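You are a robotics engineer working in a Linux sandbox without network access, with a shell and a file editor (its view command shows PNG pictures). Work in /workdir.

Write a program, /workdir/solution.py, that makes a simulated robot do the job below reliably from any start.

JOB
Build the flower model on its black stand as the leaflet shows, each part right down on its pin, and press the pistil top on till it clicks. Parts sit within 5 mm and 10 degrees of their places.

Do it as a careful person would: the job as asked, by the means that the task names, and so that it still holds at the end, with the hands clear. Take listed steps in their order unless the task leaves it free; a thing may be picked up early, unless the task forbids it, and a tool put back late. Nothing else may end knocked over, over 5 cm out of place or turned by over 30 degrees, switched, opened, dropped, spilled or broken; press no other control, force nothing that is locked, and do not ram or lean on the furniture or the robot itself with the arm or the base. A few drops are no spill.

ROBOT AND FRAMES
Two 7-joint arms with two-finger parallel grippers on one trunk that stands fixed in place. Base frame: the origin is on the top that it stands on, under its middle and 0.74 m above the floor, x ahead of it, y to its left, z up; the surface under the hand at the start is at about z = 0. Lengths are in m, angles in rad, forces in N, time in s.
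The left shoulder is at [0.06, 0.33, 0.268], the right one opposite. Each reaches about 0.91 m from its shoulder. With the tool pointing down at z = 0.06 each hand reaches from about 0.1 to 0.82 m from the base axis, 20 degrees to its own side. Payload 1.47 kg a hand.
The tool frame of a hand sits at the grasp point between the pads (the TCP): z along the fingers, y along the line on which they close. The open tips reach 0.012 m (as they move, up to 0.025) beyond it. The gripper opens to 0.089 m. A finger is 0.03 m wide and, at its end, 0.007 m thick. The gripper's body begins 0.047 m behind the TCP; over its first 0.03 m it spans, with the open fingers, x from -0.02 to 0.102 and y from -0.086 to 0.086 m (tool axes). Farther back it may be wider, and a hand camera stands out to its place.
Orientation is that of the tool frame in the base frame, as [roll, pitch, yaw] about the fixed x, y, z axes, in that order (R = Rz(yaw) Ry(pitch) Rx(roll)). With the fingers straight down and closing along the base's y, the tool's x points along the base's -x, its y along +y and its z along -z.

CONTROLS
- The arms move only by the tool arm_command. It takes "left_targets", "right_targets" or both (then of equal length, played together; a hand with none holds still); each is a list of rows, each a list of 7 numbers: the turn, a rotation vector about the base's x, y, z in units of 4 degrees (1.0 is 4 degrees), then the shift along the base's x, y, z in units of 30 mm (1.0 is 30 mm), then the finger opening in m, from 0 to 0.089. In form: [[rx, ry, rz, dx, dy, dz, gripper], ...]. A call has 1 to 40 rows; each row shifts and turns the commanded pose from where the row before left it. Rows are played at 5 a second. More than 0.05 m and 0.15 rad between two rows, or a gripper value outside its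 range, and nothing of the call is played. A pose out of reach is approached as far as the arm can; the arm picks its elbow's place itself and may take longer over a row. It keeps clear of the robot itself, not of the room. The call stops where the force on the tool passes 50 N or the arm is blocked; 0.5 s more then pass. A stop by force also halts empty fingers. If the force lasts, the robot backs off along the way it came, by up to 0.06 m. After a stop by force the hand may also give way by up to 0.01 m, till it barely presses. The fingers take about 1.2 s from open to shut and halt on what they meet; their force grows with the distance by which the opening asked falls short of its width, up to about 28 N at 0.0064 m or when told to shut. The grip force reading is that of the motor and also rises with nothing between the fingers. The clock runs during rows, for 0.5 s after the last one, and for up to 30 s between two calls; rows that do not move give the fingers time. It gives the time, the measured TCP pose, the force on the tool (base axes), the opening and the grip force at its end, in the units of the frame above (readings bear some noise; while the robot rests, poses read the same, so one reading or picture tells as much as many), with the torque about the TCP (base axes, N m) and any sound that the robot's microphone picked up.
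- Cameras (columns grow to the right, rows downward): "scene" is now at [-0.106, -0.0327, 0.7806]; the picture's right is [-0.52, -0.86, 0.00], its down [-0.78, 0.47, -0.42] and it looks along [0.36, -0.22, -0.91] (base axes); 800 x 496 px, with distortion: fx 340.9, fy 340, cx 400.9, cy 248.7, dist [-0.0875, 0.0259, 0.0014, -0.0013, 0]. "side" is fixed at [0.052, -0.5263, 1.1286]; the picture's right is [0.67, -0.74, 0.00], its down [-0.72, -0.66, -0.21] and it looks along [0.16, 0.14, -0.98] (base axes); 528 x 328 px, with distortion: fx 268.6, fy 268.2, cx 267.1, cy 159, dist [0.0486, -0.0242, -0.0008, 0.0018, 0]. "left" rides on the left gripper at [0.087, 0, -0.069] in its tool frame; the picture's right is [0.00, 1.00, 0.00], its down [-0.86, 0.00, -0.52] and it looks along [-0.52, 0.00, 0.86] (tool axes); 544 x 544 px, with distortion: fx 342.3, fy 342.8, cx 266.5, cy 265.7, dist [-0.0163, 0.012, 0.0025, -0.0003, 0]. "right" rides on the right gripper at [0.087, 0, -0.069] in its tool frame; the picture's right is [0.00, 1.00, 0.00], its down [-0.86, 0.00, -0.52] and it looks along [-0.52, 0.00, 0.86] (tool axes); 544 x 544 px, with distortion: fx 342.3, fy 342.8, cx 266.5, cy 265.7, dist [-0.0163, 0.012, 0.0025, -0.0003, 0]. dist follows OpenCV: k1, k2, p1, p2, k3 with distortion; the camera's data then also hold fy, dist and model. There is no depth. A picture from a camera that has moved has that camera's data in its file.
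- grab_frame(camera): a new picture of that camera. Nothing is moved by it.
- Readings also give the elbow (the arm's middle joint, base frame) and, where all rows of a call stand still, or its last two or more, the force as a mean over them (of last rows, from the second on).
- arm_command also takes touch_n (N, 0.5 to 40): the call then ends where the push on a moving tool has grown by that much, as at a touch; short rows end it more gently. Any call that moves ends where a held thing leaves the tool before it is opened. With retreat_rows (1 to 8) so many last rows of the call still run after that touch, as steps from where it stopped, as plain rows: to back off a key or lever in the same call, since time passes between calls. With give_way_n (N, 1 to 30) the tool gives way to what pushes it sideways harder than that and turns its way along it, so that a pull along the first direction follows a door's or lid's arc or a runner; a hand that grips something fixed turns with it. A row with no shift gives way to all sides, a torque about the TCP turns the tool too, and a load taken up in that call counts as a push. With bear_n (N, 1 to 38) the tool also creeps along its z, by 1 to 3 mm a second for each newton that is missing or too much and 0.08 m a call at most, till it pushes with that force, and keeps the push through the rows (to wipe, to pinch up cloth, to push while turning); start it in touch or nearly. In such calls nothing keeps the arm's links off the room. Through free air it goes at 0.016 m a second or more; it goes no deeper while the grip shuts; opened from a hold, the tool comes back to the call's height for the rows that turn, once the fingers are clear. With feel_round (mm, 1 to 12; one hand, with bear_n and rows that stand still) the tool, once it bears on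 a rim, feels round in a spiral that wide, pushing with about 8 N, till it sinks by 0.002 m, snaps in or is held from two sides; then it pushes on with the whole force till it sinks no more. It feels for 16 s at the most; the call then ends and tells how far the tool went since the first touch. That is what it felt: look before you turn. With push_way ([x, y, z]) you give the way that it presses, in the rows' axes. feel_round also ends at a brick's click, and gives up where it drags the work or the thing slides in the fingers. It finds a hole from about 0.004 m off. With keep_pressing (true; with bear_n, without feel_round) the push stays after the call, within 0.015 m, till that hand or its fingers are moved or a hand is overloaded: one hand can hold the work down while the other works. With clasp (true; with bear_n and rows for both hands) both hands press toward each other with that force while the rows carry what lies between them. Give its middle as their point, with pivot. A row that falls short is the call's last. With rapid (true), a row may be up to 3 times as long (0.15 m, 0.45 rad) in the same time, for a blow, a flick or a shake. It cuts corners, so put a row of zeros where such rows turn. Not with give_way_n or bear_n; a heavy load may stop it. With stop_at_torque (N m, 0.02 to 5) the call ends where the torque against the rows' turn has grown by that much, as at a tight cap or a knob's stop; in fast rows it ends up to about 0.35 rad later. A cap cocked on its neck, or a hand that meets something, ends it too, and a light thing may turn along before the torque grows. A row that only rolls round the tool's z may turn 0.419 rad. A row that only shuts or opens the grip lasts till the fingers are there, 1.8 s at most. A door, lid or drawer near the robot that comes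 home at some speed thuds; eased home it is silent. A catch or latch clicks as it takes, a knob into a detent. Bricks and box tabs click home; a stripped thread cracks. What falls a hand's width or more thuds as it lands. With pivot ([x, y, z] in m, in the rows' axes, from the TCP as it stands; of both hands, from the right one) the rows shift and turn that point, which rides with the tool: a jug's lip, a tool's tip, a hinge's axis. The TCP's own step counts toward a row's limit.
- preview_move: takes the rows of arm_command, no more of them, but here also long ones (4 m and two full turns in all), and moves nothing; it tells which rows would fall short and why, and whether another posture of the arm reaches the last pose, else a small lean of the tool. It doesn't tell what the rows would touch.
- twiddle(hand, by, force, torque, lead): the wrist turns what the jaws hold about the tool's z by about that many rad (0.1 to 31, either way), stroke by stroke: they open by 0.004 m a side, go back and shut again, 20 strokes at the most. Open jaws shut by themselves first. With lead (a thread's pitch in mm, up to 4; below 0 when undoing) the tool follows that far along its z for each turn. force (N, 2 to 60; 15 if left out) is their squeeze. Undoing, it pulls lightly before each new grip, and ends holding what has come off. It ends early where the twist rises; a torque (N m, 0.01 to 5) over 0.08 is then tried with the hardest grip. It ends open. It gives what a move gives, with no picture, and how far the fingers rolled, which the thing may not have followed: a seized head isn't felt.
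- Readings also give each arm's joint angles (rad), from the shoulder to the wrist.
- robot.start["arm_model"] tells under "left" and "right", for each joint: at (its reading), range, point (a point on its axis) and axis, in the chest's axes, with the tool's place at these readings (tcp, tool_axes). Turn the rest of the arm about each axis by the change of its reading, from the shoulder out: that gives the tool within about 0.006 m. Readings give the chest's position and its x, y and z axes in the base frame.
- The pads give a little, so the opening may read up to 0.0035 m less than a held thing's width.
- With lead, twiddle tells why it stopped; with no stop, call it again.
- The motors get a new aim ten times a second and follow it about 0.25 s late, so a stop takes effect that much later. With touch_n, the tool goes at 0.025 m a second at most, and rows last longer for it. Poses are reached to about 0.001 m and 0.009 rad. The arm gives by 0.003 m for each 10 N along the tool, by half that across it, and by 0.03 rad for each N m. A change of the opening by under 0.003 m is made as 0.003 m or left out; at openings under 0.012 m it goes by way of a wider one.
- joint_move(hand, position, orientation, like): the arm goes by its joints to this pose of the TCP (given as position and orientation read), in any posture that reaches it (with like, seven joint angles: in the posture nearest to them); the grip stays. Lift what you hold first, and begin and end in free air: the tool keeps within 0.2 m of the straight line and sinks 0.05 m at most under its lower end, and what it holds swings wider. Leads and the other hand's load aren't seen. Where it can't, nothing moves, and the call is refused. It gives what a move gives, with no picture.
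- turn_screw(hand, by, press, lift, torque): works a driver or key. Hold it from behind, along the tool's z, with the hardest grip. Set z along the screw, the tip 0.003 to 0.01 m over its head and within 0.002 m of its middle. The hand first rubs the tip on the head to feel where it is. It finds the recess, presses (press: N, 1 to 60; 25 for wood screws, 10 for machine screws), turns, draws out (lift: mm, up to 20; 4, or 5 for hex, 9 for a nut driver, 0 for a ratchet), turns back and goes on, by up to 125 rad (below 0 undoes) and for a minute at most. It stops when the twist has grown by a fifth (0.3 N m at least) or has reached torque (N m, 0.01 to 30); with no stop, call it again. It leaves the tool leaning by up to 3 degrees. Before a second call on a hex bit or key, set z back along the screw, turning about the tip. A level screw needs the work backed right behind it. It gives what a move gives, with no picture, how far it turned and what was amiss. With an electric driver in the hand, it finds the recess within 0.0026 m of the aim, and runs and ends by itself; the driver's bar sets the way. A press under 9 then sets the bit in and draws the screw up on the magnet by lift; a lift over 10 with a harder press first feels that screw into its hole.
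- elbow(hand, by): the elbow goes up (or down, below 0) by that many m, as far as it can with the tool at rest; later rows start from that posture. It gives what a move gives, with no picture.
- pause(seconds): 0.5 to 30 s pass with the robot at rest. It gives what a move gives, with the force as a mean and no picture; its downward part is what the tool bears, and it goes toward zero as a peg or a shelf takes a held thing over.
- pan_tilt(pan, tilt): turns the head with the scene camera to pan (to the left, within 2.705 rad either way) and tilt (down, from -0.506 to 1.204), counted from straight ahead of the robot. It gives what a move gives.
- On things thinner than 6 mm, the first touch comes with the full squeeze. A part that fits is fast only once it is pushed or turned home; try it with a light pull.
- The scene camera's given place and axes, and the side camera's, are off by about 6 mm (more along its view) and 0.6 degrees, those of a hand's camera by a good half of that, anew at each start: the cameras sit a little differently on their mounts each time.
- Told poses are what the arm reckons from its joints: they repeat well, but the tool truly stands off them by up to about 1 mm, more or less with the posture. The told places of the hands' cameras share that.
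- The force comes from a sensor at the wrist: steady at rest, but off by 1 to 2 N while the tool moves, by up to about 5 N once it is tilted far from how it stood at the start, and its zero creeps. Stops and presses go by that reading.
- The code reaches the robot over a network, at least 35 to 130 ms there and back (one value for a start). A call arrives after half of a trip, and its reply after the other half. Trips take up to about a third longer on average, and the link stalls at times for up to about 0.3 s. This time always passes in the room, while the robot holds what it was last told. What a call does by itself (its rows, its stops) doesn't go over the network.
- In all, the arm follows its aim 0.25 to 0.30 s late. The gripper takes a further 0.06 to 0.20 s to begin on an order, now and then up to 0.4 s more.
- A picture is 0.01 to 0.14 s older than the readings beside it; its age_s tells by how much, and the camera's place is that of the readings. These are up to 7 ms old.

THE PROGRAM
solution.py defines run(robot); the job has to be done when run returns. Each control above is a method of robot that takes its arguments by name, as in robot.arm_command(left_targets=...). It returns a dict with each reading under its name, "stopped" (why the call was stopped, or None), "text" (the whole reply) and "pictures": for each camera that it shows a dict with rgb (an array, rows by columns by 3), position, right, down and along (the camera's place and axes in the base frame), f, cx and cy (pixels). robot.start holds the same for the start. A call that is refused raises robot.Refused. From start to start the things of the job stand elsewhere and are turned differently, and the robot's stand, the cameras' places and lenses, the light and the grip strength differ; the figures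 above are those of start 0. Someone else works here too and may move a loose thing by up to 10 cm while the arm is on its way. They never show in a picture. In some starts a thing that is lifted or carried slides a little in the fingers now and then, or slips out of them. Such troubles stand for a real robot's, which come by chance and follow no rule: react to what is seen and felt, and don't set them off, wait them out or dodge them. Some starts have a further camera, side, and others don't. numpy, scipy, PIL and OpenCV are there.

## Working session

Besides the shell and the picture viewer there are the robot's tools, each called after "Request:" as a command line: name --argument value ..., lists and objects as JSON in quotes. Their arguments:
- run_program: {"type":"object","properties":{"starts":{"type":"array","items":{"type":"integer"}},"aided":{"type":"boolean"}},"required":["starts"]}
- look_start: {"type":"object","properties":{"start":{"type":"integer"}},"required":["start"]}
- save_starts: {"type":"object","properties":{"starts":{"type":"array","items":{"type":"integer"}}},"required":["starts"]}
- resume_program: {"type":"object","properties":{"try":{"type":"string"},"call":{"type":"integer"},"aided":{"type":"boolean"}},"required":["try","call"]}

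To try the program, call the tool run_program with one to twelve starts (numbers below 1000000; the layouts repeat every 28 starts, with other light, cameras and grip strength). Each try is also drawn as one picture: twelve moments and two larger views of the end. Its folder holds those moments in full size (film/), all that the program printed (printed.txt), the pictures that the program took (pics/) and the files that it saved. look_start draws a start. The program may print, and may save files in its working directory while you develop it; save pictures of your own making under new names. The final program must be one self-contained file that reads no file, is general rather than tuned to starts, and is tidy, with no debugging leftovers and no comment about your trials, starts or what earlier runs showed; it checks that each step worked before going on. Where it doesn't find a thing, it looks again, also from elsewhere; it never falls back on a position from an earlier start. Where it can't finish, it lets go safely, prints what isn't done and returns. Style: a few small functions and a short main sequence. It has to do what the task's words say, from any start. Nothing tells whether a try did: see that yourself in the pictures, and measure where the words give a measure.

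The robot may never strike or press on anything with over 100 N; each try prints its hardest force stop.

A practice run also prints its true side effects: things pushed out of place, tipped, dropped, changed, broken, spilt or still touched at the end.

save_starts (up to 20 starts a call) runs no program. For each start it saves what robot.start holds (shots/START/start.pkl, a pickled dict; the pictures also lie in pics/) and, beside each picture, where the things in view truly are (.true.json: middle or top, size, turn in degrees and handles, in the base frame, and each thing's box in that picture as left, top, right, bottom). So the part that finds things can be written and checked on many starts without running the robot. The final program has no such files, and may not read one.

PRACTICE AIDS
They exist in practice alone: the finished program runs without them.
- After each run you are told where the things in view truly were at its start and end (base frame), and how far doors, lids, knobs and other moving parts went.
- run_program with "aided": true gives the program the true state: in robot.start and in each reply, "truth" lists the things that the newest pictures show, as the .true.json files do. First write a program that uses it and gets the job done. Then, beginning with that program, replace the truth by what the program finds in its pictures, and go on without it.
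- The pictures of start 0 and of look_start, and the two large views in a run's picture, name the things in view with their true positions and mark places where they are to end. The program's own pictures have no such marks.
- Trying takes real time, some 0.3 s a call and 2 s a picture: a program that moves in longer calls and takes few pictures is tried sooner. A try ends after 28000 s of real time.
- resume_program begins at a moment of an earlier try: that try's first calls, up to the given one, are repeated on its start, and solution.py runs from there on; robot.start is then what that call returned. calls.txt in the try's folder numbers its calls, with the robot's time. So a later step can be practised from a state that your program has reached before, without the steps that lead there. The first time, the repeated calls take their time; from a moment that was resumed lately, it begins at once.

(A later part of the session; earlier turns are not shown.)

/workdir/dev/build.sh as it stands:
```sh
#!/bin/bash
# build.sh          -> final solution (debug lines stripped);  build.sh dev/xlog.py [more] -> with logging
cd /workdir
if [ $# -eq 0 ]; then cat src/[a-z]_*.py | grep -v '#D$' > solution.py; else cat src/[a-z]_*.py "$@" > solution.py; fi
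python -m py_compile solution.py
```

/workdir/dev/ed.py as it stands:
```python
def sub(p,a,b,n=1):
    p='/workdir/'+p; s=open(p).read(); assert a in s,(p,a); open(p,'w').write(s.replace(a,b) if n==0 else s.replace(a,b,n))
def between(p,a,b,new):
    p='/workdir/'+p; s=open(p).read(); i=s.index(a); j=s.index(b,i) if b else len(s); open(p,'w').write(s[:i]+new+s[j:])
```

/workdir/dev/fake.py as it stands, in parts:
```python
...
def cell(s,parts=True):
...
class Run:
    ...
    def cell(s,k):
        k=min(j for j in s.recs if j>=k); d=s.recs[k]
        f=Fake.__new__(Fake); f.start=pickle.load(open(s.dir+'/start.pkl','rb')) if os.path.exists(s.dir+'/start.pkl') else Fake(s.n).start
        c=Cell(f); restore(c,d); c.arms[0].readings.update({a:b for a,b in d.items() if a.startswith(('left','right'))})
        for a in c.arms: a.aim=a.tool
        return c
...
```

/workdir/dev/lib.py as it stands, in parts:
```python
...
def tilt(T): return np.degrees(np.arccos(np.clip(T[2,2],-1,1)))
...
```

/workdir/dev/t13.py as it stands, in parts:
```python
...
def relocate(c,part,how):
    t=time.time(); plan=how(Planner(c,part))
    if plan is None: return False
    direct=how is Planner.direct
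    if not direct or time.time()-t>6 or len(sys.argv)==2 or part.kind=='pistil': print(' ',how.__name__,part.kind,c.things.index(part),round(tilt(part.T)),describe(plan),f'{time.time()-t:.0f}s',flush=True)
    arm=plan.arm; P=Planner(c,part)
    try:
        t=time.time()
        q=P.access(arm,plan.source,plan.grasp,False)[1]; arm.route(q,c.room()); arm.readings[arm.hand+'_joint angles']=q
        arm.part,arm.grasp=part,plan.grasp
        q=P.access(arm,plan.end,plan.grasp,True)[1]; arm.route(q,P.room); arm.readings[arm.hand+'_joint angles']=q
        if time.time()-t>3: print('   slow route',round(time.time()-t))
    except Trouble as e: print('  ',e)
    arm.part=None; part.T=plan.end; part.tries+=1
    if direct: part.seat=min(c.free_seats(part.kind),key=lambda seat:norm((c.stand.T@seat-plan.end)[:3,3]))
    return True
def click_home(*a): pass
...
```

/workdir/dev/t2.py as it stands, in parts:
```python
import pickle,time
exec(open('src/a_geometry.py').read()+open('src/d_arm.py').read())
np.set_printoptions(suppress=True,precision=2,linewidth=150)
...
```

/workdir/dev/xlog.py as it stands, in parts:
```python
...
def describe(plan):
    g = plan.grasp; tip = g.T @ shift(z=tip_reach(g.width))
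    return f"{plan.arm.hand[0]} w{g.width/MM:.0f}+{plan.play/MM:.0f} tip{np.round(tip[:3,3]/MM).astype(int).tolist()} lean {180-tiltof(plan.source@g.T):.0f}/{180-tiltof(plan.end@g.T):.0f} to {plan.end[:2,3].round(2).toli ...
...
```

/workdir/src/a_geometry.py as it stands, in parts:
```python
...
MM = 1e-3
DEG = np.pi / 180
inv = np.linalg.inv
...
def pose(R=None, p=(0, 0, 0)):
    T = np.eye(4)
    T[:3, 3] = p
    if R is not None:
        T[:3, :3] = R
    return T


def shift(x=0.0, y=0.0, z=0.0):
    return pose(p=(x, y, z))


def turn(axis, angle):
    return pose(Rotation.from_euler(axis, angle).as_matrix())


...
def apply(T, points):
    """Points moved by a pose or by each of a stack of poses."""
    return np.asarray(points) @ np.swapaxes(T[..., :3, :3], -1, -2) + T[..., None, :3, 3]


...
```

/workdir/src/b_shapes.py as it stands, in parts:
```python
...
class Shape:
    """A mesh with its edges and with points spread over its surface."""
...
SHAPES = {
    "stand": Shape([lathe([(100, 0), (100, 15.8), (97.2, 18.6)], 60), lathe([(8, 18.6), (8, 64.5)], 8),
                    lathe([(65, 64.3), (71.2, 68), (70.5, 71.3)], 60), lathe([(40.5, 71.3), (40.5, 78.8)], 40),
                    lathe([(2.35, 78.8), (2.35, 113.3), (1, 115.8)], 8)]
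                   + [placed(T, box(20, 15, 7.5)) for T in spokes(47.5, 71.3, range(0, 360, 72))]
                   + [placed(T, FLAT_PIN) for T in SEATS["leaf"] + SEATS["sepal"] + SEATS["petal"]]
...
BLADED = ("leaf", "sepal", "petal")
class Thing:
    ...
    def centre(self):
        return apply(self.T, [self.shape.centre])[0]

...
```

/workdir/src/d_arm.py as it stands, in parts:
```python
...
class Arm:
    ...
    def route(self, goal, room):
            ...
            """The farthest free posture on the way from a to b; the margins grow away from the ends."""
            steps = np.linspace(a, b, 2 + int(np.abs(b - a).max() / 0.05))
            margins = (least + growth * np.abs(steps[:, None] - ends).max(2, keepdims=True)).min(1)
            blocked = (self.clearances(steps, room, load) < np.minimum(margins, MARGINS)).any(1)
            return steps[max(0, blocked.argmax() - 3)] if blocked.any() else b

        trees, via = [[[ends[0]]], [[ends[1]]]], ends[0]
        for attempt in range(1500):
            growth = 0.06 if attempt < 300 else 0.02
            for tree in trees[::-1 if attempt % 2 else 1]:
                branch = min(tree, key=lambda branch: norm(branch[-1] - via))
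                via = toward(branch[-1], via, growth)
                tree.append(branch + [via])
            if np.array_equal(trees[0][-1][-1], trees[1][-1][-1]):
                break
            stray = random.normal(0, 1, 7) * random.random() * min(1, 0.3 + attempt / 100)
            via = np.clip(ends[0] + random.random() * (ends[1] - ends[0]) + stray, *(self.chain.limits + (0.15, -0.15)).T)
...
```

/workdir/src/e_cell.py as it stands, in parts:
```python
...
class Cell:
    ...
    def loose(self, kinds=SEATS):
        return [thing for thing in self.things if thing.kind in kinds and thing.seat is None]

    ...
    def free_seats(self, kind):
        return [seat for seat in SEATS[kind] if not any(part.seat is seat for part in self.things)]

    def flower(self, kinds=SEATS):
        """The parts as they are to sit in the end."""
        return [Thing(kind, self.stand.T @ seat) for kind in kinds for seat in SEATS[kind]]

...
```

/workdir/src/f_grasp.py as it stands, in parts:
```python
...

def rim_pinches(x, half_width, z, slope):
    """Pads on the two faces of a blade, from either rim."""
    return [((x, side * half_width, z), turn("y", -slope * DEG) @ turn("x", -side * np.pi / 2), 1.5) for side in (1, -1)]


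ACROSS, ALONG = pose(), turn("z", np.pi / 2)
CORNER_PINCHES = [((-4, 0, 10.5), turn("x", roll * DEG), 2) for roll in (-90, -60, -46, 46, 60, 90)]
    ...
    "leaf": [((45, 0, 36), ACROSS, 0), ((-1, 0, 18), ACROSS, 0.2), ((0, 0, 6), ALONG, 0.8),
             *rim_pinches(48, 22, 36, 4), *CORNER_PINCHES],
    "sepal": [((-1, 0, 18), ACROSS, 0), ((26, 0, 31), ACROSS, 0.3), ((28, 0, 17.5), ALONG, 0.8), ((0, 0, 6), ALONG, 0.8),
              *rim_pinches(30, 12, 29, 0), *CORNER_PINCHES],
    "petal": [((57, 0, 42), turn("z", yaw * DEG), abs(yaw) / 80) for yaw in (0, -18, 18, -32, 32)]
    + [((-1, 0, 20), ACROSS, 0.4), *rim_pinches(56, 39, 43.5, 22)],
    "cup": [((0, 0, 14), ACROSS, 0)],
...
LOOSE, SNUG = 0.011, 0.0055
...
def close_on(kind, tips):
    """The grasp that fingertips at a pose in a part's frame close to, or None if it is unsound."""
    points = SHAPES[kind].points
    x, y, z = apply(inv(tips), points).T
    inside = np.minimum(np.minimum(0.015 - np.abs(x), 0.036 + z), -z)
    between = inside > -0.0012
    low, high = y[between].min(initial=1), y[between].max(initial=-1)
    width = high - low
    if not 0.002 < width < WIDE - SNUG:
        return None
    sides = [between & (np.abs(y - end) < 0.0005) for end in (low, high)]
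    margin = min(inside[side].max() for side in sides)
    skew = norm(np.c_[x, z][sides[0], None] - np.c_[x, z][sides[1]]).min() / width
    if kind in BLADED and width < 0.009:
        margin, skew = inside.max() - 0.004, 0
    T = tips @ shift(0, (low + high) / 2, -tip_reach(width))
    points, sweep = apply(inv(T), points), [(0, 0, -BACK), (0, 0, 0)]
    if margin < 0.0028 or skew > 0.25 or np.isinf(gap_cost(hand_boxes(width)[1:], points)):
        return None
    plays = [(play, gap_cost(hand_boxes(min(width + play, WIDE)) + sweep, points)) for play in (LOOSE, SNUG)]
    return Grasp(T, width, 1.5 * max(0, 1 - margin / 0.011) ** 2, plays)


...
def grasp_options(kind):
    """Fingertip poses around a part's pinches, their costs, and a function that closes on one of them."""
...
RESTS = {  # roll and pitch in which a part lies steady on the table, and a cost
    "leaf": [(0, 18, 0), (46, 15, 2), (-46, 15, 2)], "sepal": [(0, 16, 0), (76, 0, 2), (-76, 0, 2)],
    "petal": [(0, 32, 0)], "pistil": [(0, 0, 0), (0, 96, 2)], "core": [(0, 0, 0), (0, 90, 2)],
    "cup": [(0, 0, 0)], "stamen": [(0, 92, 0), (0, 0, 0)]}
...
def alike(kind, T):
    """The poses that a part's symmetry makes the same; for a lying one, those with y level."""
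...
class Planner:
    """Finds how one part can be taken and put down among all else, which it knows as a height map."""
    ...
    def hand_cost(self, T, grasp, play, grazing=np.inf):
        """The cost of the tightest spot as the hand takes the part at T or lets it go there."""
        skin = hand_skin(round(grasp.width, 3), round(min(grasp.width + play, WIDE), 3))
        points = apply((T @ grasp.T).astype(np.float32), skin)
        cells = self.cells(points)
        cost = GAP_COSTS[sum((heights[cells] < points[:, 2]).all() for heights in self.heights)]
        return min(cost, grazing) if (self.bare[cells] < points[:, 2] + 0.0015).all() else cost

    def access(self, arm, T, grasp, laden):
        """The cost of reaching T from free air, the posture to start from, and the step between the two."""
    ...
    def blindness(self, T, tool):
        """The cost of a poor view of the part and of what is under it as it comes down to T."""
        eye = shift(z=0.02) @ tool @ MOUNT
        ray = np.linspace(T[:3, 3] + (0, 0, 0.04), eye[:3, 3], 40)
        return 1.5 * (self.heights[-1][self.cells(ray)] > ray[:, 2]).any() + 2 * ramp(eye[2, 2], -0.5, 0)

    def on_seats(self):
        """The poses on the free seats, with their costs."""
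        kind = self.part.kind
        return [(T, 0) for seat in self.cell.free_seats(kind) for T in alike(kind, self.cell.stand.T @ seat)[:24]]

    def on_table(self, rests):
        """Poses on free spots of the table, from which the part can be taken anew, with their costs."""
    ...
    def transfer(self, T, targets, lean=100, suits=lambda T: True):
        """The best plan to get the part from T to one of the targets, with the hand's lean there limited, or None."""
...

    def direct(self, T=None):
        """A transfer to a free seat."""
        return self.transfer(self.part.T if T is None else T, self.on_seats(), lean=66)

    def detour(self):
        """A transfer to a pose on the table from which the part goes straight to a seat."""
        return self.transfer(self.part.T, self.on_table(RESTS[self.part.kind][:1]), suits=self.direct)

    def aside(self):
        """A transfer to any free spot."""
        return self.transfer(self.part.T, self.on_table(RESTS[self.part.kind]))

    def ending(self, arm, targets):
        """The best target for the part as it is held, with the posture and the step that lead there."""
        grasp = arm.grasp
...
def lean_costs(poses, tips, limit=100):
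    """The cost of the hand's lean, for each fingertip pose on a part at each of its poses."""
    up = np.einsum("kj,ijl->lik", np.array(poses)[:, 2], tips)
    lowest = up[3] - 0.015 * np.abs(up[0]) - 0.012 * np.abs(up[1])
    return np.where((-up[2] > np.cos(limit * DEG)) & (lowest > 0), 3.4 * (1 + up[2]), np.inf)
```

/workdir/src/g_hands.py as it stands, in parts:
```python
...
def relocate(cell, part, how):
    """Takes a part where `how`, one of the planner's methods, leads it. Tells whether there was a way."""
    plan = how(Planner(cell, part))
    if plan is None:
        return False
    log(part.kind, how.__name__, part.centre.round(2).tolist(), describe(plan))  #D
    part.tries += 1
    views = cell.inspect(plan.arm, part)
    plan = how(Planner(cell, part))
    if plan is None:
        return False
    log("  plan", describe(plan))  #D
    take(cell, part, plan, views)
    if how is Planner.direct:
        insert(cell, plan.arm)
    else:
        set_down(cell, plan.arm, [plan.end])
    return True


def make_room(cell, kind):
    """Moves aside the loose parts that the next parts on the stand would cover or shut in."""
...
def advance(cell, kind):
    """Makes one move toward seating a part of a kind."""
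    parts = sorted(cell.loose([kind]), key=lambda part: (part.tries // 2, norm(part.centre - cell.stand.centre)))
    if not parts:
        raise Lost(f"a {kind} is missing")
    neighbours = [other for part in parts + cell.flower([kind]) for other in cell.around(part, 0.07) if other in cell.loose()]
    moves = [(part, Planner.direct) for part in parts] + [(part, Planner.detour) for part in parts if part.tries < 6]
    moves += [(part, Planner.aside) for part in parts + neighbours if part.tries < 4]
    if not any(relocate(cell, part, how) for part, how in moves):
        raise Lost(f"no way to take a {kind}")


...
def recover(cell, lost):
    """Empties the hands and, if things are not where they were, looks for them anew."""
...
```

```bash
cd /workdir && cat /tmp/b.txt | tail -8; grep -h "plan" runs/01[5-7]_start*/log.txt | awk '{split($(NF-3),a,"/"); if (a[2]>66) print}' | head -20; grep -l "lean [0-9]*/\(7[0-9]\|8[0-9]\|9[0-9]\)" runs/01[5-7]_start*/log.txt
```

```text
  detour leaf 20 47 r w12+6 tip[-5, 0, 12] lean 43/6 to [0.52, -0.15] 1s
  direct cup 23 0 l w33+11 tip[-14, 0, 13] lean 24/24 to [0.32, 0.05] 8s
  detour pistil 18 98 r w19+11 tip[-3, 0, 57] lean 14/84 to [0.56, -0.15] 2s
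  direct pistil 18 0 r w19+11 tip[0, 0, 54] lean 0/0 to [0.32, 0.05] 0s
  detour petal 6 38 r w13+11 tip[-4, 0, 3] lean 2/4 to [0.51, -0.15] 1s
   slow route 3
  time 50
layout 13
 535  994   plan r w19+11 tip[-1, 0, 56] lean 25/72 to [0.32, 0.05]
 542 1007   plan r w19+11 tip[-1, 0, 56] lean 25/72 to [0.32, 0.05]
 546 1013   plan r w19+11 tip[-2, 0, 59] lean 25/72 to [0.32, 0.05]
 554 1027   plan r w19+11 tip[-2, 0, 59] lean 25/72 to [0.32, 0.05]
 561 1042   plan r w19+11 tip[1, 0, 56] lean 25/72 to [0.32, 0.05]
 566 1051   plan r w19+11 tip[-1, 0, 56] lean 25/72 to [0.32, 0.05]
193 368   plan r w8+11 tip[30, 0, 29] lean 12/90 to [0.35, -0.49]
696 1347   plan r w18+11 tip[8, 0, 52] lean 1/96 to [0.32, -0.44]
533 1028   plan r w19+11 tip[5, 0, 53] lean 12/84 to [0.34, -0.03]
424 862   plan r w8+11 tip[16, -8, 29] lean 30/90 to [0.35, -0.25]
457 932   plan r w8+11 tip[16, -8, 29] lean 38/90 to [0.35, -0.25]
runs/015_start12/log.txt
runs/017_start3/log.txt
runs/017_start4/log.txt
runs/017_start9/log.txt
```

```bash
cd /workdir && grep -B3 -A22 "^193 368   plan" runs/017_start3/log.txt | cut -c1-150; echo; grep -A50 "^424 862   plan" runs/017_start9/log.txt | cut -c1-150 | grep -v REFUSED
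```

```text
187 347   on pin 0.65 [-0.1 0.3 1.5][0.2 1.5 -0.9] v186
187 347 sepal direct [0.38, -0.59, 0.01] r w8+11 tip[30, 0, 29] lean 14/90 to [0.35, -0.49]
193 368   inspect sepal 2 0.56 moved [-0.   1.2 -0.5] tilt 78
193 368   plan r w8+11 tip[30, 0, 29] lean 12/90 to [0.35, -0.49]
197 376   before 0.5 0.98 [0.1 0.1 0. ][-0.3 0. -0.6] v197
200 381   grip 8.4 open 5.7 F[ 1.8 -2.4  5.5] 
203 385   held 0.19 [-0.8 0.7 -0.1][-0.3 -0.2 0. ] open 5.7 v203
203 385   SLID? 0.24 [-0.8 0.7 -0.1][-0.3 -0.2 0. ]
205 389   REFUSED joint_move [-0.52, 0.37, -0.96, 1.6, -1.83, -0.6, -0.79] -> [-0.79, 0.13, -1.18, 1.56, -1.02, 0.04, -0.06] [0.376, -0.903, 0.376] [-
206 389   REFUSED joint_move [-0.52, 0.37, -0.96, 1.6, -1.83, -0.6, -0.79] -> [-0.48, 0.21, -1.39, 1.99, -1.29, -0.4, -0.3] [0.376, -0.903, 0.376] [0.
207 389   REFUSED joint_move [-0.52, 0.37, -0.96, 1.6, -1.83, -0.6, -0.79] -> [-0.83, -0.22, -0.88, 2.05, -1.41, -0.22, -0.33] [0.376, -0.903, 0.376] 
208 389   REFUSED joint_move [-0.52, 0.37, -0.96, 1.6, -1.83, -0.6, -0.79] -> [-0.18, 0.49, -1.1, 1.6, -0.43, 0.11, 0.66] [0.376, -0.903, 0.376] [0.41
209 389   held 0.17 [-0.4 1.4 0.4][1.7 1.6 -1.3] open 5.7 v209
209 389   SLID? 0.34 [7.7 6. 2.7][0.7  5.1 -10.7]
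211 396   REFUSED joint_move [-0.11, 0.24, -1.17, 0.93, -0.84, -0.72, -0.58] -> [0.33, 0.13, -1.45, 0.28, 0.2, -0.85, -0.36] [0.475, -0.594, 0.94] [0.
212 396   REFUSED joint_move [-0.11, 0.24, -1.17, 0.93, -0.84, -0.72, -0.58] -> [0.15, 0.15, -0.87, 1.28, -0.51, 0.43, 1.01] [0.475, -0.594, 0.94] [0.
213 396   REFUSED joint_move [-0.11, 0.24, -1.17, 0.93, -0.84, -0.72, -0.58] -> [0.47, 0.09, -0.16, 0.52, -0.15, 0.08, 0.67] [0.475, -0.594, 0.94] [0.
214 396   REFUSED joint_move [-0.11, 0.24, -1.17, 0.93, -0.84, -0.72, -0.58] -> [0.91, -0.22, -0.94, 1.07, 0.06, -0.48, 0.14] [0.475, -0.594, 0.94] [0
214 396 TROUBLE the right arm doesn't take that way
214 396 sepal direct [0.11, -0.47, 0.01] r w25+11 tip[28, 0, 19] lean 5/12 to [0.38, -0.43]
220 414   inspect sepal 2 0.73 moved [2.1 0.7 0.3] tilt 16
220 414   plan r w25+11 tip[28, 0, 19] lean 4/12 to [0.38, -0.43]
224 423   before 0.8 0.99 [0.2 0.3 -0. ][-0.9 0. -0.6] v224
227 428   grip 24.9 open 24.7 F[ 0.5 -0.2  0.3] 
230 433   held 0.66 [0.2 0.3 -0.3][1. -0.5 0.7] open 24.7 v230
232 438   held 0.65 [-0.1 0.1 -0.2][0.4 -0.1 -0.1] open 24.7 v232

424 862   plan r w8+11 tip[16, -8, 29] lean 30/90 to [0.35, -0.25]
429 873   before 0.57 0.99 [-0.2 0.  0.1][-1. -0.1 -0.7] v429
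432 879   grip 8.3 open 5.0 F[-0.1  1.8  5.7] 
435 883   held 0.3 [-1.9 -0.3 -0.4][-0.1 -0.5 1.5] open 4.3 v435
435 883   SLID? 0.35 [-1.9 -0.3 -0.4][-0.1 -0.5 1.5]
441 895   held 0.26 [-0.4 1.2 0.3][0.9 0.6 -1.7] open 4.3 v441
441 895   SLID? 0.33 [3.6 20.1 2.1][0.8  3.9 -19. ]
446 906   held 0.37 [-0.2 -0.4 0.1][-0.1 0.1 0.7] open 4.3 v446
446 906   SLID? 0.5 [-1.7 -12.6  2.9][-0.6 4.2 13.4]
448 916   down [-0.4 1. -0.1][-0.  0.1 0.1] open 4.3 F[-0.5  0.6  0.6] 
451 921 TROUBLE the right arm doesn't take that way
451 921 sepal direct [0.56, -0.45, 0.01] r w8+11 tip[16, -8, 29] lean 38/90 to [0.35, -0.25]
457 932   inspect sepal 2 0.69 moved [0.4 1.8 0.6] tilt 77
457 932   plan r w8+11 tip[16, -8, 29] lean 38/90 to [0.35, -0.25]
462 945   before 0.55 0.96 [0. -0.3 0.1][-0.3 -0.2 -0.5] v462
465 950   grip 8.3 open 4.3 F[-0.2  0.4  4.5] 
468 954   held 0.23 [0.3 2.2 0.6][2.1 0.3 -3.3] open 4.3 v468
468 954   SLID? 0.33 [-3.9 -2.8 2.1][-0.6 3.7 -1.8]
469 954   held 0.41 [-0.1 0.5 1.8][-1.1 3.9 -3.1] open 4.3 v469
471 957   held 0.51 [-0.5 -0.8 0.4][-0.5 1.  1.5] open 4.3 v471
473 964   down [-0.1 -6.1 1.5][-0.1 0.2 0.2] open 4.3 F[-0.3 -1.4  1.1] stop
476 970 TROUBLE the sepal can't get there as it is held
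476 970 sepal direct [0.31, -0.6, 0.01] r w25+11 tip[28, 0, 19] lean 5/12 to [0.35, -0.25]
481 976   inspect sepal 2 0.73 moved [ 0.  -0.6  0.5] tilt 17
481 976   plan r w25+11 tip[28, 0, 19] lean 5/12 to [0.35, -0.25]
485 984   before 0.75 0.99 [-0.  0.2 -0.2][-0.  0.1 -0.1] v485
488 989   grip 24.9 open 24.8 F[ 0.3 -0.7  0.8] 
491 994   held 0.73 [0.1 0. -0.8][-0.3 -0.9 -0.3] open 24.8 v491
493 999   held 0.7 [0.1 -0.1 -0.2][0.1 -0.3 0.2] open 24.8 v493
495 1003   held 0.68 [-0.1 0.  0.2][0.1 0.2 -0. ] open 24.8 v495
495 1003   stand 0.57 [0.2 -0.1 -0.5][-0.1 0. -0.2]
499 1011   slid 1.5 off [0.3 0.5] open 24.8 F[-0.2 -0.4  1. ] stop
500 1011   stand 0.47 [-0.4 -0.  0.2][-0.1 0.1 0.1]
500 1011   on pin 0.72 [-0. -0.3 0.8][-0.5 0.  0.2] v500
504 1017   stand 0.57 [-0.1 0.3 0.1][-0.1 0.1 0.1]
504 1017   on pin 0.78 [-0.4 -0.2 1.7][-0.5 0.8 0.5] v503
504 1017 sepal direct [0.56, -0.59, 0.02] r w72+11 tip[28, -3, 9] lean 52/24 to [0.31, -0.14]
509 1024   inspect sepal 2 0.51 moved [-0.7 -1.8 -7.4] tilt 71
509 1024 stamen aside [0.32, -0.34, 0.04] r w15+11 tip[0, 0, 45] lean 0/0 to [0.56, -0.39]
513 1041   inspect stamen 2 0.7 moved [0.  0.4 0.8] tilt 0
513 1041   plan r w15+11 tip[0, 0, 45] lean 0/0 to [0.56, -0.39]
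517 1052   before 0.76 0.87 [-0.1 0.1 0.1][0.1 0.1 0.8] v517
520 1058   grip 14.8 open 13.9 F[ 0.2 -0.5  0.4] 
523 1062   held 0.65 [0. 0.3 0.3][0.3 0.3 -0. ] open 13.9 v523
525 1068   held 0.6 [0.1 -0. -0. ][0.1 -0.2 0.1] open 13.9 v525
527 1076   down [-0.3 -0.4 -0.3][-0. -0.1 0.1] open 13.9 F[-0.6 -0.1  3.1] 
530 1082 stamen aside [0.32, -0.38, 0.04] r w15+11 tip[0, 0, 45] lean 0/0 to [0.12, -0.59]
```

```bash
cd /workdir/dev && cat > t23.py <<'EOF'
from fake import *
# best rim pinch orientation
from scipy.optimize import minimize
for kind,x,hw,z in (('sepal',30,12,29),('sepal',22,12,28),('sepal',38,10.5,28),('leaf',48,22,36),('petal',56,39,43.5)):
    P=Shape(SHAPES[kind].solids,0.0007).points/MM
    for depth in (6.5,9,12):
        best=None
        for slope in range(-25,30,1):
            for curl in range(-5,35,1):
                T=pose(p=(x,hw,z+2))@turn('y',-slope*DEG)@turn('x',(-90+curl)*DEG)@turn('y',np.pi)@shift(z=depth)
                a,b,c=apply(inv(T),P).T
                m=(np.abs(a)<15)&(c<0)&(c>-36)
                w=np.ptp(b[m]) if m.any() else 99
                if best is None or w<best[0]: best=(round(w,1),slope,curl)
        print(kind,x,depth,best)
c=cell(1)
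for t in c.things:
    if t.kind in('leaf','sepal','cup','core'): t.seat=c.free_seats(t.kind)[0]; t.T=c.stand.T@t.seat
p=c.loose(['pistil'])[0]; print(tilt(p.T),p.centre)
for T in (p.T,):
    P=Planner(c,p)
    for lean in (66,75,100):
        t=time.time(); pl=P.transfer(T,P.on_seats(),lean); print(lean,pl and describe(pl),time.time()-t)
R=turn('y',96*DEG)
for yw in range(0,360,90):
    T=shift(0.42,-0.3,-apply(R,p.shape.vertices)[:,2].min())@turn('z',yw*DEG)@R
    for lean in (66,100):
        t=time.time(); pl=P.transfer(T,P.on_seats(),lean); print(yw,lean,pl and describe(pl),time.time()-t)
EOF
python t23.py
```

```text
sepal 30 6.5 (np.float64(4.7), 5, 17)
sepal 30 9 (np.float64(5.2), 3, 15)
sepal 30 12 (np.float64(5.4), 3, 13)
sepal 22 6.5 (np.float64(4.4), 13, 25)
sepal 22 9 (np.float64(5.0), 14, 12)
sepal 22 12 (np.float64(5.3), 13, 11)
sepal 38 6.5 (np.float64(4.4), -6, 18)
sepal 38 9 (np.float64(4.7), -7, 17)
sepal 38 12 (np.float64(5.3), -8, 13)
leaf 48 6.5 (np.float64(3.3), 4, 10)
leaf 48 9 (np.float64(3.4), 4, 10)
leaf 48 12 (np.float64(3.6), 4, 9)
petal 56 6.5 (np.float64(2.0), 22, 3)
petal 56 9 (np.float64(2.0), 22, 3)
petal 56 12 (np.float64(2.0), 22, 3)
97.72893507261284 [ 0.3 -0.5  0. ]
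66 None 1.8587985038757324
75 None 1.8275504112243652
100 None 3.8726208209991455
0 66 None 0.3305778503417969
0 100 r w19+11 tip[-3, 0, 60] lean 12/84 to [0.32, -0.12] 1.0708754062652588
90 66 None 0.3072371482849121
90 100 r w19+11 tip[6, 0, 67] lean 0/96 to [0.32, -0.12] 2.3778293132781982
180 66 None 0.4166128635406494
180 100 r w19+6 tip[5, 0, 54] lean 0/96 to [0.32, -0.12] 1.607335090637207
270 66 None 1.261491060256958
270 100 None 3.3638343811035156
```

```bash
cd /workdir/dev && cat > t24.py <<'EOF'
from fake import *
c=cell(1)
for t in c.things:
    if t.kind in('leaf','sepal','cup','core'): t.seat=c.free_seats(t.kind)[0]; t.T=c.stand.T@t.seat
p=c.loose(['pistil'])[0]; P=Planner(c,p)
R=turn('y',96*DEG); T=shift(0.42,-0.3,-apply(R,p.shape.vertices)[:,2].min())@R
tips,costs,closed=grasp_options('pistil'); src=alike('pistil',T); ends=[e for e,_ in P.on_seats()]
tk,st=lean_costs(src,tips),lean_costs(ends,tips,66)
from collections import Counter
C=Counter()
for i,k in np.argwhere((tk<np.inf)&(st.min(1)<np.inf)[:,None]):
    g=closed(i); key=(round(tips[i][2,3]*1000/20)*20,round(180-tilt(ends[0]@tips[i])))
    if g is None: C[key,'noclose']+=1; continue
    if min(cc+P.hand_cost(src[k],g,pl) for pl,cc in g.plays)==np.inf: C[key,'src']+=1; continue
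    if min(P.hand_cost(e,g,SNUG) for e in ends[::3])==np.inf: C[key,'end']+=1; continue
    if min(P.access(a,src[k],g,False)[0] for a in c.arms)==np.inf: C[key,'reach src']+=1; continue
    C[key,'ok']+=1
for k in sorted(C): print(k,C[k])
print([(t.kind,t.centre.round(2),round(tilt(t.T))) for t in c.things if t.kind in('spices','leaflet','left board','right board')])
EOF
python t24.py
```

```text
((-20, 0), 'noclose') 20
((-20, 12), 'noclose') 24
((-20, 24), 'noclose') 20
((-20, 24), 'src') 4
((-20, 36), 'noclose') 2
((-20, 36), 'src') 26
((-20, 48), 'src') 32
((-20, 60), 'end') 2
((-20, 60), 'src') 30
((0, 0), 'noclose') 60
((0, 12), 'noclose') 56
((0, 24), 'noclose') 42
((0, 24), 'src') 6
((0, 36), 'noclose') 4
((0, 36), 'src') 40
((0, 48), 'src') 40
((0, 60), 'src') 52
((20, 12), 'noclose') 8
((20, 12), 'src') 4
((20, 24), 'noclose') 12
((20, 36), 'noclose') 12
((20, 36), 'src') 8
((20, 48), 'noclose') 12
((20, 48), 'src') 4
((20, 60), 'noclose') 16
((20, 60), 'src') 4
((40, 0), 'noclose') 16
((40, 0), 'src') 48
((40, 12), 'noclose') 16
((40, 12), 'src') 20
((40, 24), 'noclose') 32
((40, 36), 'noclose') 16
((40, 36), 'src') 8
((40, 48), 'noclose') 12
((40, 48), 'src') 12
((40, 60), 'noclose') 16
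((40, 60), 'src') 8
((60, 0), 'src') 48
((60, 12), 'src') 36
((60, 24), 'src') 32
((60, 36), 'src') 20
((60, 48), 'src') 24
((60, 60), 'src') 24
[('left board', array([0.3, 0.1, 0. ]), 0), ('right board', array([ 0.3, -0.5,  0. ]), 0), ('leaflet', array([ 0.6, -0.2,  0.1]), 0), ('spices', array([0.4, 0.6, 0.1]), 0)]
```

```bash
cd /workdir/dev && cat > /tmp/e3.py <<'EOF'
from ed import *
between('src/f_grasp.py','def rim_pinches','ACROSS, ALONG','''def rim_pinches(x, half_width, z, slope, curl):
    """Pads on the two faces of a blade, from either rim."""
    return [((x, side * half_width, z), turn("y", -slope * DEG) @ turn("x", side * (curl - 90) * DEG), 1.5) for side in (1, -1)]


''')
sub('src/f_grasp.py','rim_pinches(48, 22, 36, 4)','rim_pinches(48, 22, 37, 4, 10)')
sub('src/f_grasp.py','rim_pinches(30, 12, 29, 0)','rim_pinches(30, 12, 31, 3, 14)')
sub('src/f_grasp.py','rim_pinches(56, 39, 43.5, 22)','rim_pinches(56, 39, 43.5, 22, 3)')
sub('src/f_grasp.py','''    if kind in BLADED and width < 0.009:
        margin, skew = inside.max() - 0.004, 0
''','''    if kind in BLADED and width < 0.009:
        margin, skew = inside.max() - 0.004, 0 if width < 0.0063 else 1
''')
sub('src/f_grasp.py','"pistil": [(0, 0, 0), (0, 96, 2)]','"pistil": [(0, 0, 0), (0, 96, 0)]')
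between('src/f_grasp.py','    def direct(self','    def aside(','''    def direct(self, T=None):
        """A transfer to a free seat with the hand not far from upright."""
        return self.transfer(self.part.T if T is None else T, self.on_seats(), lean=66)

    def sideways(self):
        """A transfer to a free seat with the hand at any lean."""
        return self.transfer(self.part.T, self.on_seats())

    def detour(self):
        """A transfer to a pose on the table from which the part goes straight to a seat."""
        rests, tests = [rest for rest in RESTS[self.part.kind] if rest[2] == 0], count()
        return self.transfer(self.part.T, self.on_table(rests), suits=lambda T: next(tests) < 30 and self.direct(T))

''')
sub('src/f_grasp.py','T[:3, 3] + (0, 0, 0.04), eye','T[:3, 3] + (0, 0, 0.046), eye')
sub('src/g_hands.py','if how is Planner.direct:','if how in (Planner.direct, Planner.sideways):')
between('src/g_hands.py','    moves = [(part, Planner.direct)','    if not any(relocate','''    moves = [(part, how) for how in (Planner.direct, Planner.detour, Planner.sideways) for part in parts if part.tries < 9]
    moves += [(part, Planner.aside) for part in parts + neighbours if part.tries < 4]
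''')
sub('src/d_arm.py','growth = 0.06 if attempt < 300 else 0.02','growth = max(0.01, 0.06 / (1 + attempt / 80))')
sub('dev/t13.py','direct=how is Planner.direct','direct=how in (Planner.direct,Planner.sideways)')
sub('dev/t13.py','if not direct or','if how is not Planner.direct or')
EOF
PYTHONPATH=. python /tmp/e3.py; export OMP_NUM_THREADS=1; (timeout 560 python t13.py 1 3 6 > /tmp/a.txt 2>&1 &  timeout 560 python t13.py 8 9 13 > /tmp/b.txt 2>&1; wait); cat /tmp/a.txt /tmp/b.txt
```

```text
layout 1
  aside petal 9 2 l w13+11 tip[-7, 0, 6] lean 10/20 to [0.51, 0.16] 0s
  detour leaf 15 49 l w12+11 tip[-6, 0, 13] lean 45/6 to [0.52, 0.3] 2s
  detour leaf 18 49 r w12+6 tip[-14, 0, 17] lean 54/30 to [0.07, -0.49] 19s
  aside sepal 21 77 r w6+11 tip[31, 3, 27] lean 9/11 to [0.53, -0.47] 1s
  direct cup 23 0 r w33+11 tip[-11, 0, 12] lean 24/24 to [0.32, -0.12] 6s
  detour pistil 22 98 r w33+11 tip[8, 0, 8] lean 2/0 to [0.59, -0.51] 7s
  direct pistil 22 96 r w8+11 tip[3, 0, 29] lean 48/48 to [0.32, -0.12] 3s
  aside petal 6 3 r w13+11 tip[-13, 0, 8] lean 3/32 to [0.56, -0.53] 0s
  detour petal 6 32 r w79+11 tip[56, 0, 37] lean 8/8 to [0.6, 0.1] 1s
  time 98
layout 3
  detour leaf 20 49 l w12+11 tip[-14, 0, 17] lean 54/30 to [0.56, -0.16] 1s
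  aside sepal 22 74 r w72+11 tip[28, 5, 29] lean 10/8 to [0.09, -0.59] 1s
  sideways sepal 22 76 r w5+11 tip[26, -7, 28] lean 11/76 to [0.39, -0.43] 1s
  direct cup 23 0 r w33+11 tip[-6, 0, 10] lean 0/0 to [0.33, -0.44] 8s
  detour pistil 21 98 r w33+11 tip[12, 0, 2] lean 2/0 to [0.08, -0.58] 2s
  direct pistil 21 96 r w8+11 tip[-1, 0, 32] lean 36/60 to [0.32, -0.44] 1s
   slow route 7
  detour petal 8 38 r w13+11 tip[-1, 0, 5] lean 2/4 to [0.05, -0.6] 0s
  time 78
layout 6
  aside core 24 90 r w19+11 tip[3, 0, 0] lean 6/6 to [0.45, -0.09] 1s
  detour leaf 19 48 r w12+6 tip[-9, 0, 12] lean 45/6 to [0.52, -0.01] 2s
  detour core 24 90 r w19+11 tip[-1, 0, 11] lean 30/60 to [0.08, -0.59] 10s
  direct pistil 22 97 r w8+11 tip[3, 0, 30] lean 37/60 to [0.31, -0.39] 1s
  detour petal 5 38 r w13+11 tip[-1, 0, 5] lean 2/4 to [-0.01, -0.59] 0s
  time 60
layout 8
  aside leaf 19 64 r w4+11 tip[48, -10, 34] lean 16/37 to [0.42, 0.35] 1s
  detour leaf 19 48 l w12+6 tip[8, 0, 26] lean 56/42 to [0.08, 0.15] 2s
   no free way for the left arm
  aside leaf 20 48 l w24+11 tip[-8, 7, 4] lean 3/3 to [0.42, 0.32] 2s
   slow route 11
  detour leaf 20 48 l w12+11 tip[-9, 0, 12] lean 45/6 to [0.53, 0.28] 1s
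   slow route 3
   slow route 14
  direct core 24 0 r w19+11 tip[0, 0, 14] lean 0/0 to [0.22, -0.11] 8s
  direct pistil 22 2 r w19+11 tip[0, 0, 54] lean 2/0 to [0.22, -0.11] 0s
  aside petal 7 3 r w13+11 tip[-7, 0, 6] lean 9/20 to [0.5, -0.42] 1s
  detour petal 8 38 l w13+11 tip[-4, 0, 5] lean 14/8 to [0.45, 0.29] 1s
   slow route 7
  time 216
layout 9
  aside leaf 16 40 r w24+11 tip[-9, 5, 5] lean 8/3 to [0.04, -0.61] 1s
  detour leaf 16 48 r w12+6 tip[-5, 0, 12] lean 44/6 to [0.52, -0.51] 1s
  aside leaf 20 46 r w4+11 tip[48, -10, 34] lean 37/37 to [0.06, -0.61] 2s
  detour leaf 20 48 r w12+6 tip[8, 0, 26] lean 56/42 to [0.52, -0.51] 2s
  sideways sepal 19 74 r w5+11 tip[20, -8, 29] lean 33/77 to [0.35, -0.25] 1s
  direct cup 23 0 r w33+11 tip[-11, 0, 12] lean 24/24 to [0.35, -0.19] 7s
  aside core 24 90 r w24+11 tip[3, -12, 12] lean 6/6 to [0.53, -0.37] 1s
  detour core 24 90 r w19+11 tip[5, 0, 12] lean 54/36 to [0.54, -0.47] 3s
  direct pistil 18 97 r w19+11 tip[7, 0, 56] lean 61/36 to [0.35, -0.19] 0s
  detour petal 5 39 r w13+11 tip[-1, 0, 5] lean 4/4 to [0.05, -0.59] 0s
  detour petal 9 30 r w13+11 tip[-7, 0, 6] lean 18/20 to [0.05, -0.59] 1s
  time 109
layout 13
  aside core 24 90 r w19+11 tip[4, 0, 15] lean 6/6 to [0.47, -0.24] 1s
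  detour core 24 90 r w19+11 tip[5, 0, 12] lean 54/36 to [0.56, -0.28] 3s
  direct pistil 18 104 r w19+11 tip[-3, 0, 49] lean 68/36 to [0.31, 0.04] 3s
   slow route 33
  time 86
```

```bash
cd /workdir/dev && cat > exp10.py <<'EOF'

def build(cell):
    for kind, left in (("cup", 0), ("core", 0), ("pistil", 0), ("stamen", 2), ("petal", 3)):
        if len(cell.free_seats(kind)) > left:
            make_room(cell, kind)
        while len(cell.free_seats(kind)) > left:
            advance(cell, kind)
        if kind == "pistil" and not cell.clicked:
            click_home(cell)
EOF
./build.sh dev/xlog.py dev/exp10.py
```

```text
(no output)
```

Request:
run_program --starts '[11,7,10]'

```text
start 11: the program ran to its end; ended at 957 s after 473 calls; force stops 0; side effects: none; picture: runs/020_start11/film.png
truly, at the start (base frame, m): flower model stand middle [0.337, -0.226, 0.058], turned 89.0 degrees; model leaf middle [0.291, 0.122, 0.029], turned 6.0 degrees; model leaf middle [0.179, -0.635, 0.009], turned 90.0 degrees; narrow sepal middle [0.42, -0.445, 0.02], turned -31.0 degrees; model petal middle [0.129, 0.136, 0.011], turned 177.0 degrees; stamen middle [0.323, -0.441, 0.042], turned -90.0 degrees; narrow sepal middle [0.435, -0.556, 0.02], turned 94.0 degrees; model petal middle [0.188, 0.027, 0.036], turned 6.0 degrees; stamen middle [0.323, -0.48, 0.042], turned -90.0 degrees; narrow sepal middle [0.35, -0.711, 0.01], turned -4.0 degrees; model petal middle [0.197, -0.055, 0.036], turned 6.0 degrees; stamen middle [0.323, -0.519, 0.042], turned -90.0 degrees; narrow sepal middle [0.525, -0.534, 0.01], turned 86.0 degrees; model petal middle [0.303, 0.04, 0.036], turned 6.0 degrees; stamen middle [0.323, -0.558, 0.042], turned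 -90.0 degrees; narrow sepal middle [0.583, -0.658, 0.01], turned -95.0 degrees
truly, at the end (base frame, m): flower model stand middle [0.337, -0.226, 0.058], turned 89.0 degrees; model leaf middle [0.291, 0.122, 0.029], turned 6.0 degrees; model leaf middle [0.179, -0.635, 0.009], turned 90.0 degrees; narrow sepal middle [0.42, -0.445, 0.02], turned -31.0 degrees; model petal middle [0.129, 0.136, 0.011], turned 177.0 degrees; stamen middle [0.346, -0.255, 0.112], turned 160.0 degrees; narrow sepal middle [0.435, -0.556, 0.02], turned 94.0 degrees; model petal middle [0.188, 0.027, 0.036], turned 6.0 degrees; stamen middle [0.368, -0.226, 0.112], turned -127.0 degrees; narrow sepal middle [0.35, -0.711, 0.01], turned -4.0 degrees; model petal middle [0.483, 0.121, 0.005], turned -4.0 degrees; stamen middle [0.312, -0.207, 0.112], turned -47.0 degrees; narrow sepal middle [0.525, -0.534, 0.01], turned 86.0 degrees; model petal middle [0.412, -0.173, 0.107], turned 35.0 degrees; stamen middle [0.323, -0.558, 0.042], turned -90.0 degrees; narrow sepal middle [0.583, -0.658, 0.01], turned -95.0 degrees
Not done: 2 of the leaf parts.
Not done: 5 of the sepal parts.
Not done: 2 of the stamen parts.
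Not done: 3 of the petal parts.

start 7: the program ran to its end; ended at 671 s after 357 calls; force stops 0; side effects: none; picture: runs/020_start7/film.png
truly, at the start (base frame, m): flower model stand middle [0.333, -0.254, 0.058], turned -165.0 degrees; model leaf middle [0.466, 0.18, 0.014], turned 97.0 degrees; model leaf middle [0.284, -0.633, 0.029], turned 0.0 degrees; narrow sepal middle [0.495, -0.619, 0.01], turned -159.0 degrees; model petal middle [0.255, 0.174, 0.006], turned -176.0 degrees; stamen middle [0.323, -0.441, 0.042], turned -90.0 degrees; narrow sepal middle [0.412, -0.531, 0.02], turned -135.0 degrees; model petal middle [0.175, -0.034, 0.005], turned -101.0 degrees; stamen middle [0.323, -0.48, 0.042], turned -90.0 degrees; narrow sepal middle [0.113, -0.601, 0.01], turned -165.0 degrees; model petal middle [0.303, -0.053, 0.036], turned -1.0 degrees; stamen middle [0.323, -0.519, 0.042], turned -90.0 degrees; narrow sepal middle [0.569, -0.68, 0.01], turned -8.0 degrees; model petal middle [0.42, 0.028, 0.036], turned -1.0 degrees; stamen middle [0.323, -0.558, 0.042], turned -90.0 degrees; narrow sepal middle [0.26, -0.501, 0.02], turned 154.0 degrees
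truly, at the end (base frame, m): flower model stand middle [0.333, -0.254, 0.058], turned -165.0 degrees; model leaf middle [0.466, 0.18, 0.014], turned 97.0 degrees; model leaf middle [0.284, -0.633, 0.029], turned 0.0 degrees; narrow sepal middle [0.495, -0.619, 0.01], turned -159.0 degrees; model petal middle [0.255, 0.174, 0.006], turned -176.0 degrees; stamen middle [0.359, -0.237, 0.112], turned -159.0 degrees; narrow sepal middle [0.412, -0.531, 0.02], turned -135.0 degrees; model petal middle [0.175, -0.034, 0.005], turned -101.0 degrees; stamen middle [0.325, -0.224, 0.112], turned -72.0 degrees; narrow sepal middle [0.113, -0.601, 0.01], turned -165.0 degrees; model petal middle [0.261, -0.196, 0.109], turned 141.0 degrees; stamen middle [0.322, -0.283, 0.112], turned 111.0 degrees; narrow sepal middle [0.569, -0.68, 0.01], turned -8.0 degrees; model petal middle [0.419, 0.027, 0.036], turned -1.0 degrees; stamen middle [0.323, -0.558, 0.042], turned -90.0 degrees; narrow sepal middle [0.26, -0.501, 0.02], turned 154.0 degrees
Not done: 2 of the leaf parts.
Not done: 5 of the sepal parts.
Not done: 2 of the stamen parts.
Not done: 3 of the petal parts.

start 10: the program ran to its end; ended at 769 s after 409 calls; force stops 0; side effects: none; picture: runs/020_start10/film.png
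truly, at the start (base frame, m): flower model stand middle [0.246, 0.013, 0.058], turned -94.0 degrees; model leaf middle [0.512, 0.395, 0.014], turned -16.0 degrees; model leaf middle [0.198, -0.406, 0.009], turned 137.0 degrees; narrow sepal middle [0.356, -0.454, 0.01], turned -173.0 degrees; model petal middle [0.312, 0.387, 0.036], turned -7.0 degrees; stamen middle [0.269, -0.17, 0.042], turned -81.0 degrees; narrow sepal middle [0.209, -0.177, 0.016], turned 93.0 degrees; model petal middle [0.076, 0.208, 0.005], turned -79.0 degrees; stamen middle [0.276, -0.208, 0.042], turned -81.0 degrees; narrow sepal middle [0.53, -0.366, 0.01], turned 76.0 degrees; model petal middle [0.293, 0.222, 0.036], turned -7.0 degrees; stamen middle [0.282, -0.247, 0.042], turned -81.0 degrees; narrow sepal middle [0.445, -0.175, 0.01], turned -118.0 degrees; model petal middle [0.416, 0.291, 0.036], turned -7.0 degrees; stamen middle [0.288, -0.285, 0.042], turned -81.0 degrees; narrow sepal middle [0.405, -0.062, 0.01], turned 78.0 degrees
truly, at the end (base frame, m): flower model stand middle [0.246, 0.013, 0.058], turned -94.0 degrees; model leaf middle [0.512, 0.395, 0.014], turned -16.0 degrees; model leaf middle [0.198, -0.406, 0.009], turned 137.0 degrees; narrow sepal middle [0.356, -0.454, 0.01], turned -173.0 degrees; model petal middle [0.312, 0.387, 0.036], turned -7.0 degrees; stamen middle [0.239, 0.043, 0.112], turned -71.0 degrees; narrow sepal middle [0.209, -0.177, 0.016], turned 93.0 degrees; model petal middle [0.076, 0.208, 0.005], turned -79.0 degrees; stamen middle [0.216, 0.016, 0.112], turned 2.0 degrees; narrow sepal middle [0.53, -0.366, 0.01], turned 76.0 degrees; model petal middle [0.338, 0.006, 0.106], turned -4.0 degrees; stamen middle [0.27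, -0.007, 0.112], turned 138.0 degrees; narrow sepal middle [0.445, -0.175, 0.01], turned -118.0 degrees; model petal middle [0.416, 0.291, 0.036], turned -7.0 degrees; stamen middle [0.288, -0.285, 0.042], turned -81.0 degrees; narrow sepal middle [0.405, -0.062, 0.01], turned 78.0 degrees
Not done: 2 of the leaf parts.
Not done: 5 of the sepal parts.
Not done: 2 of the stamen parts.
Not done: 3 of the petal parts.
```

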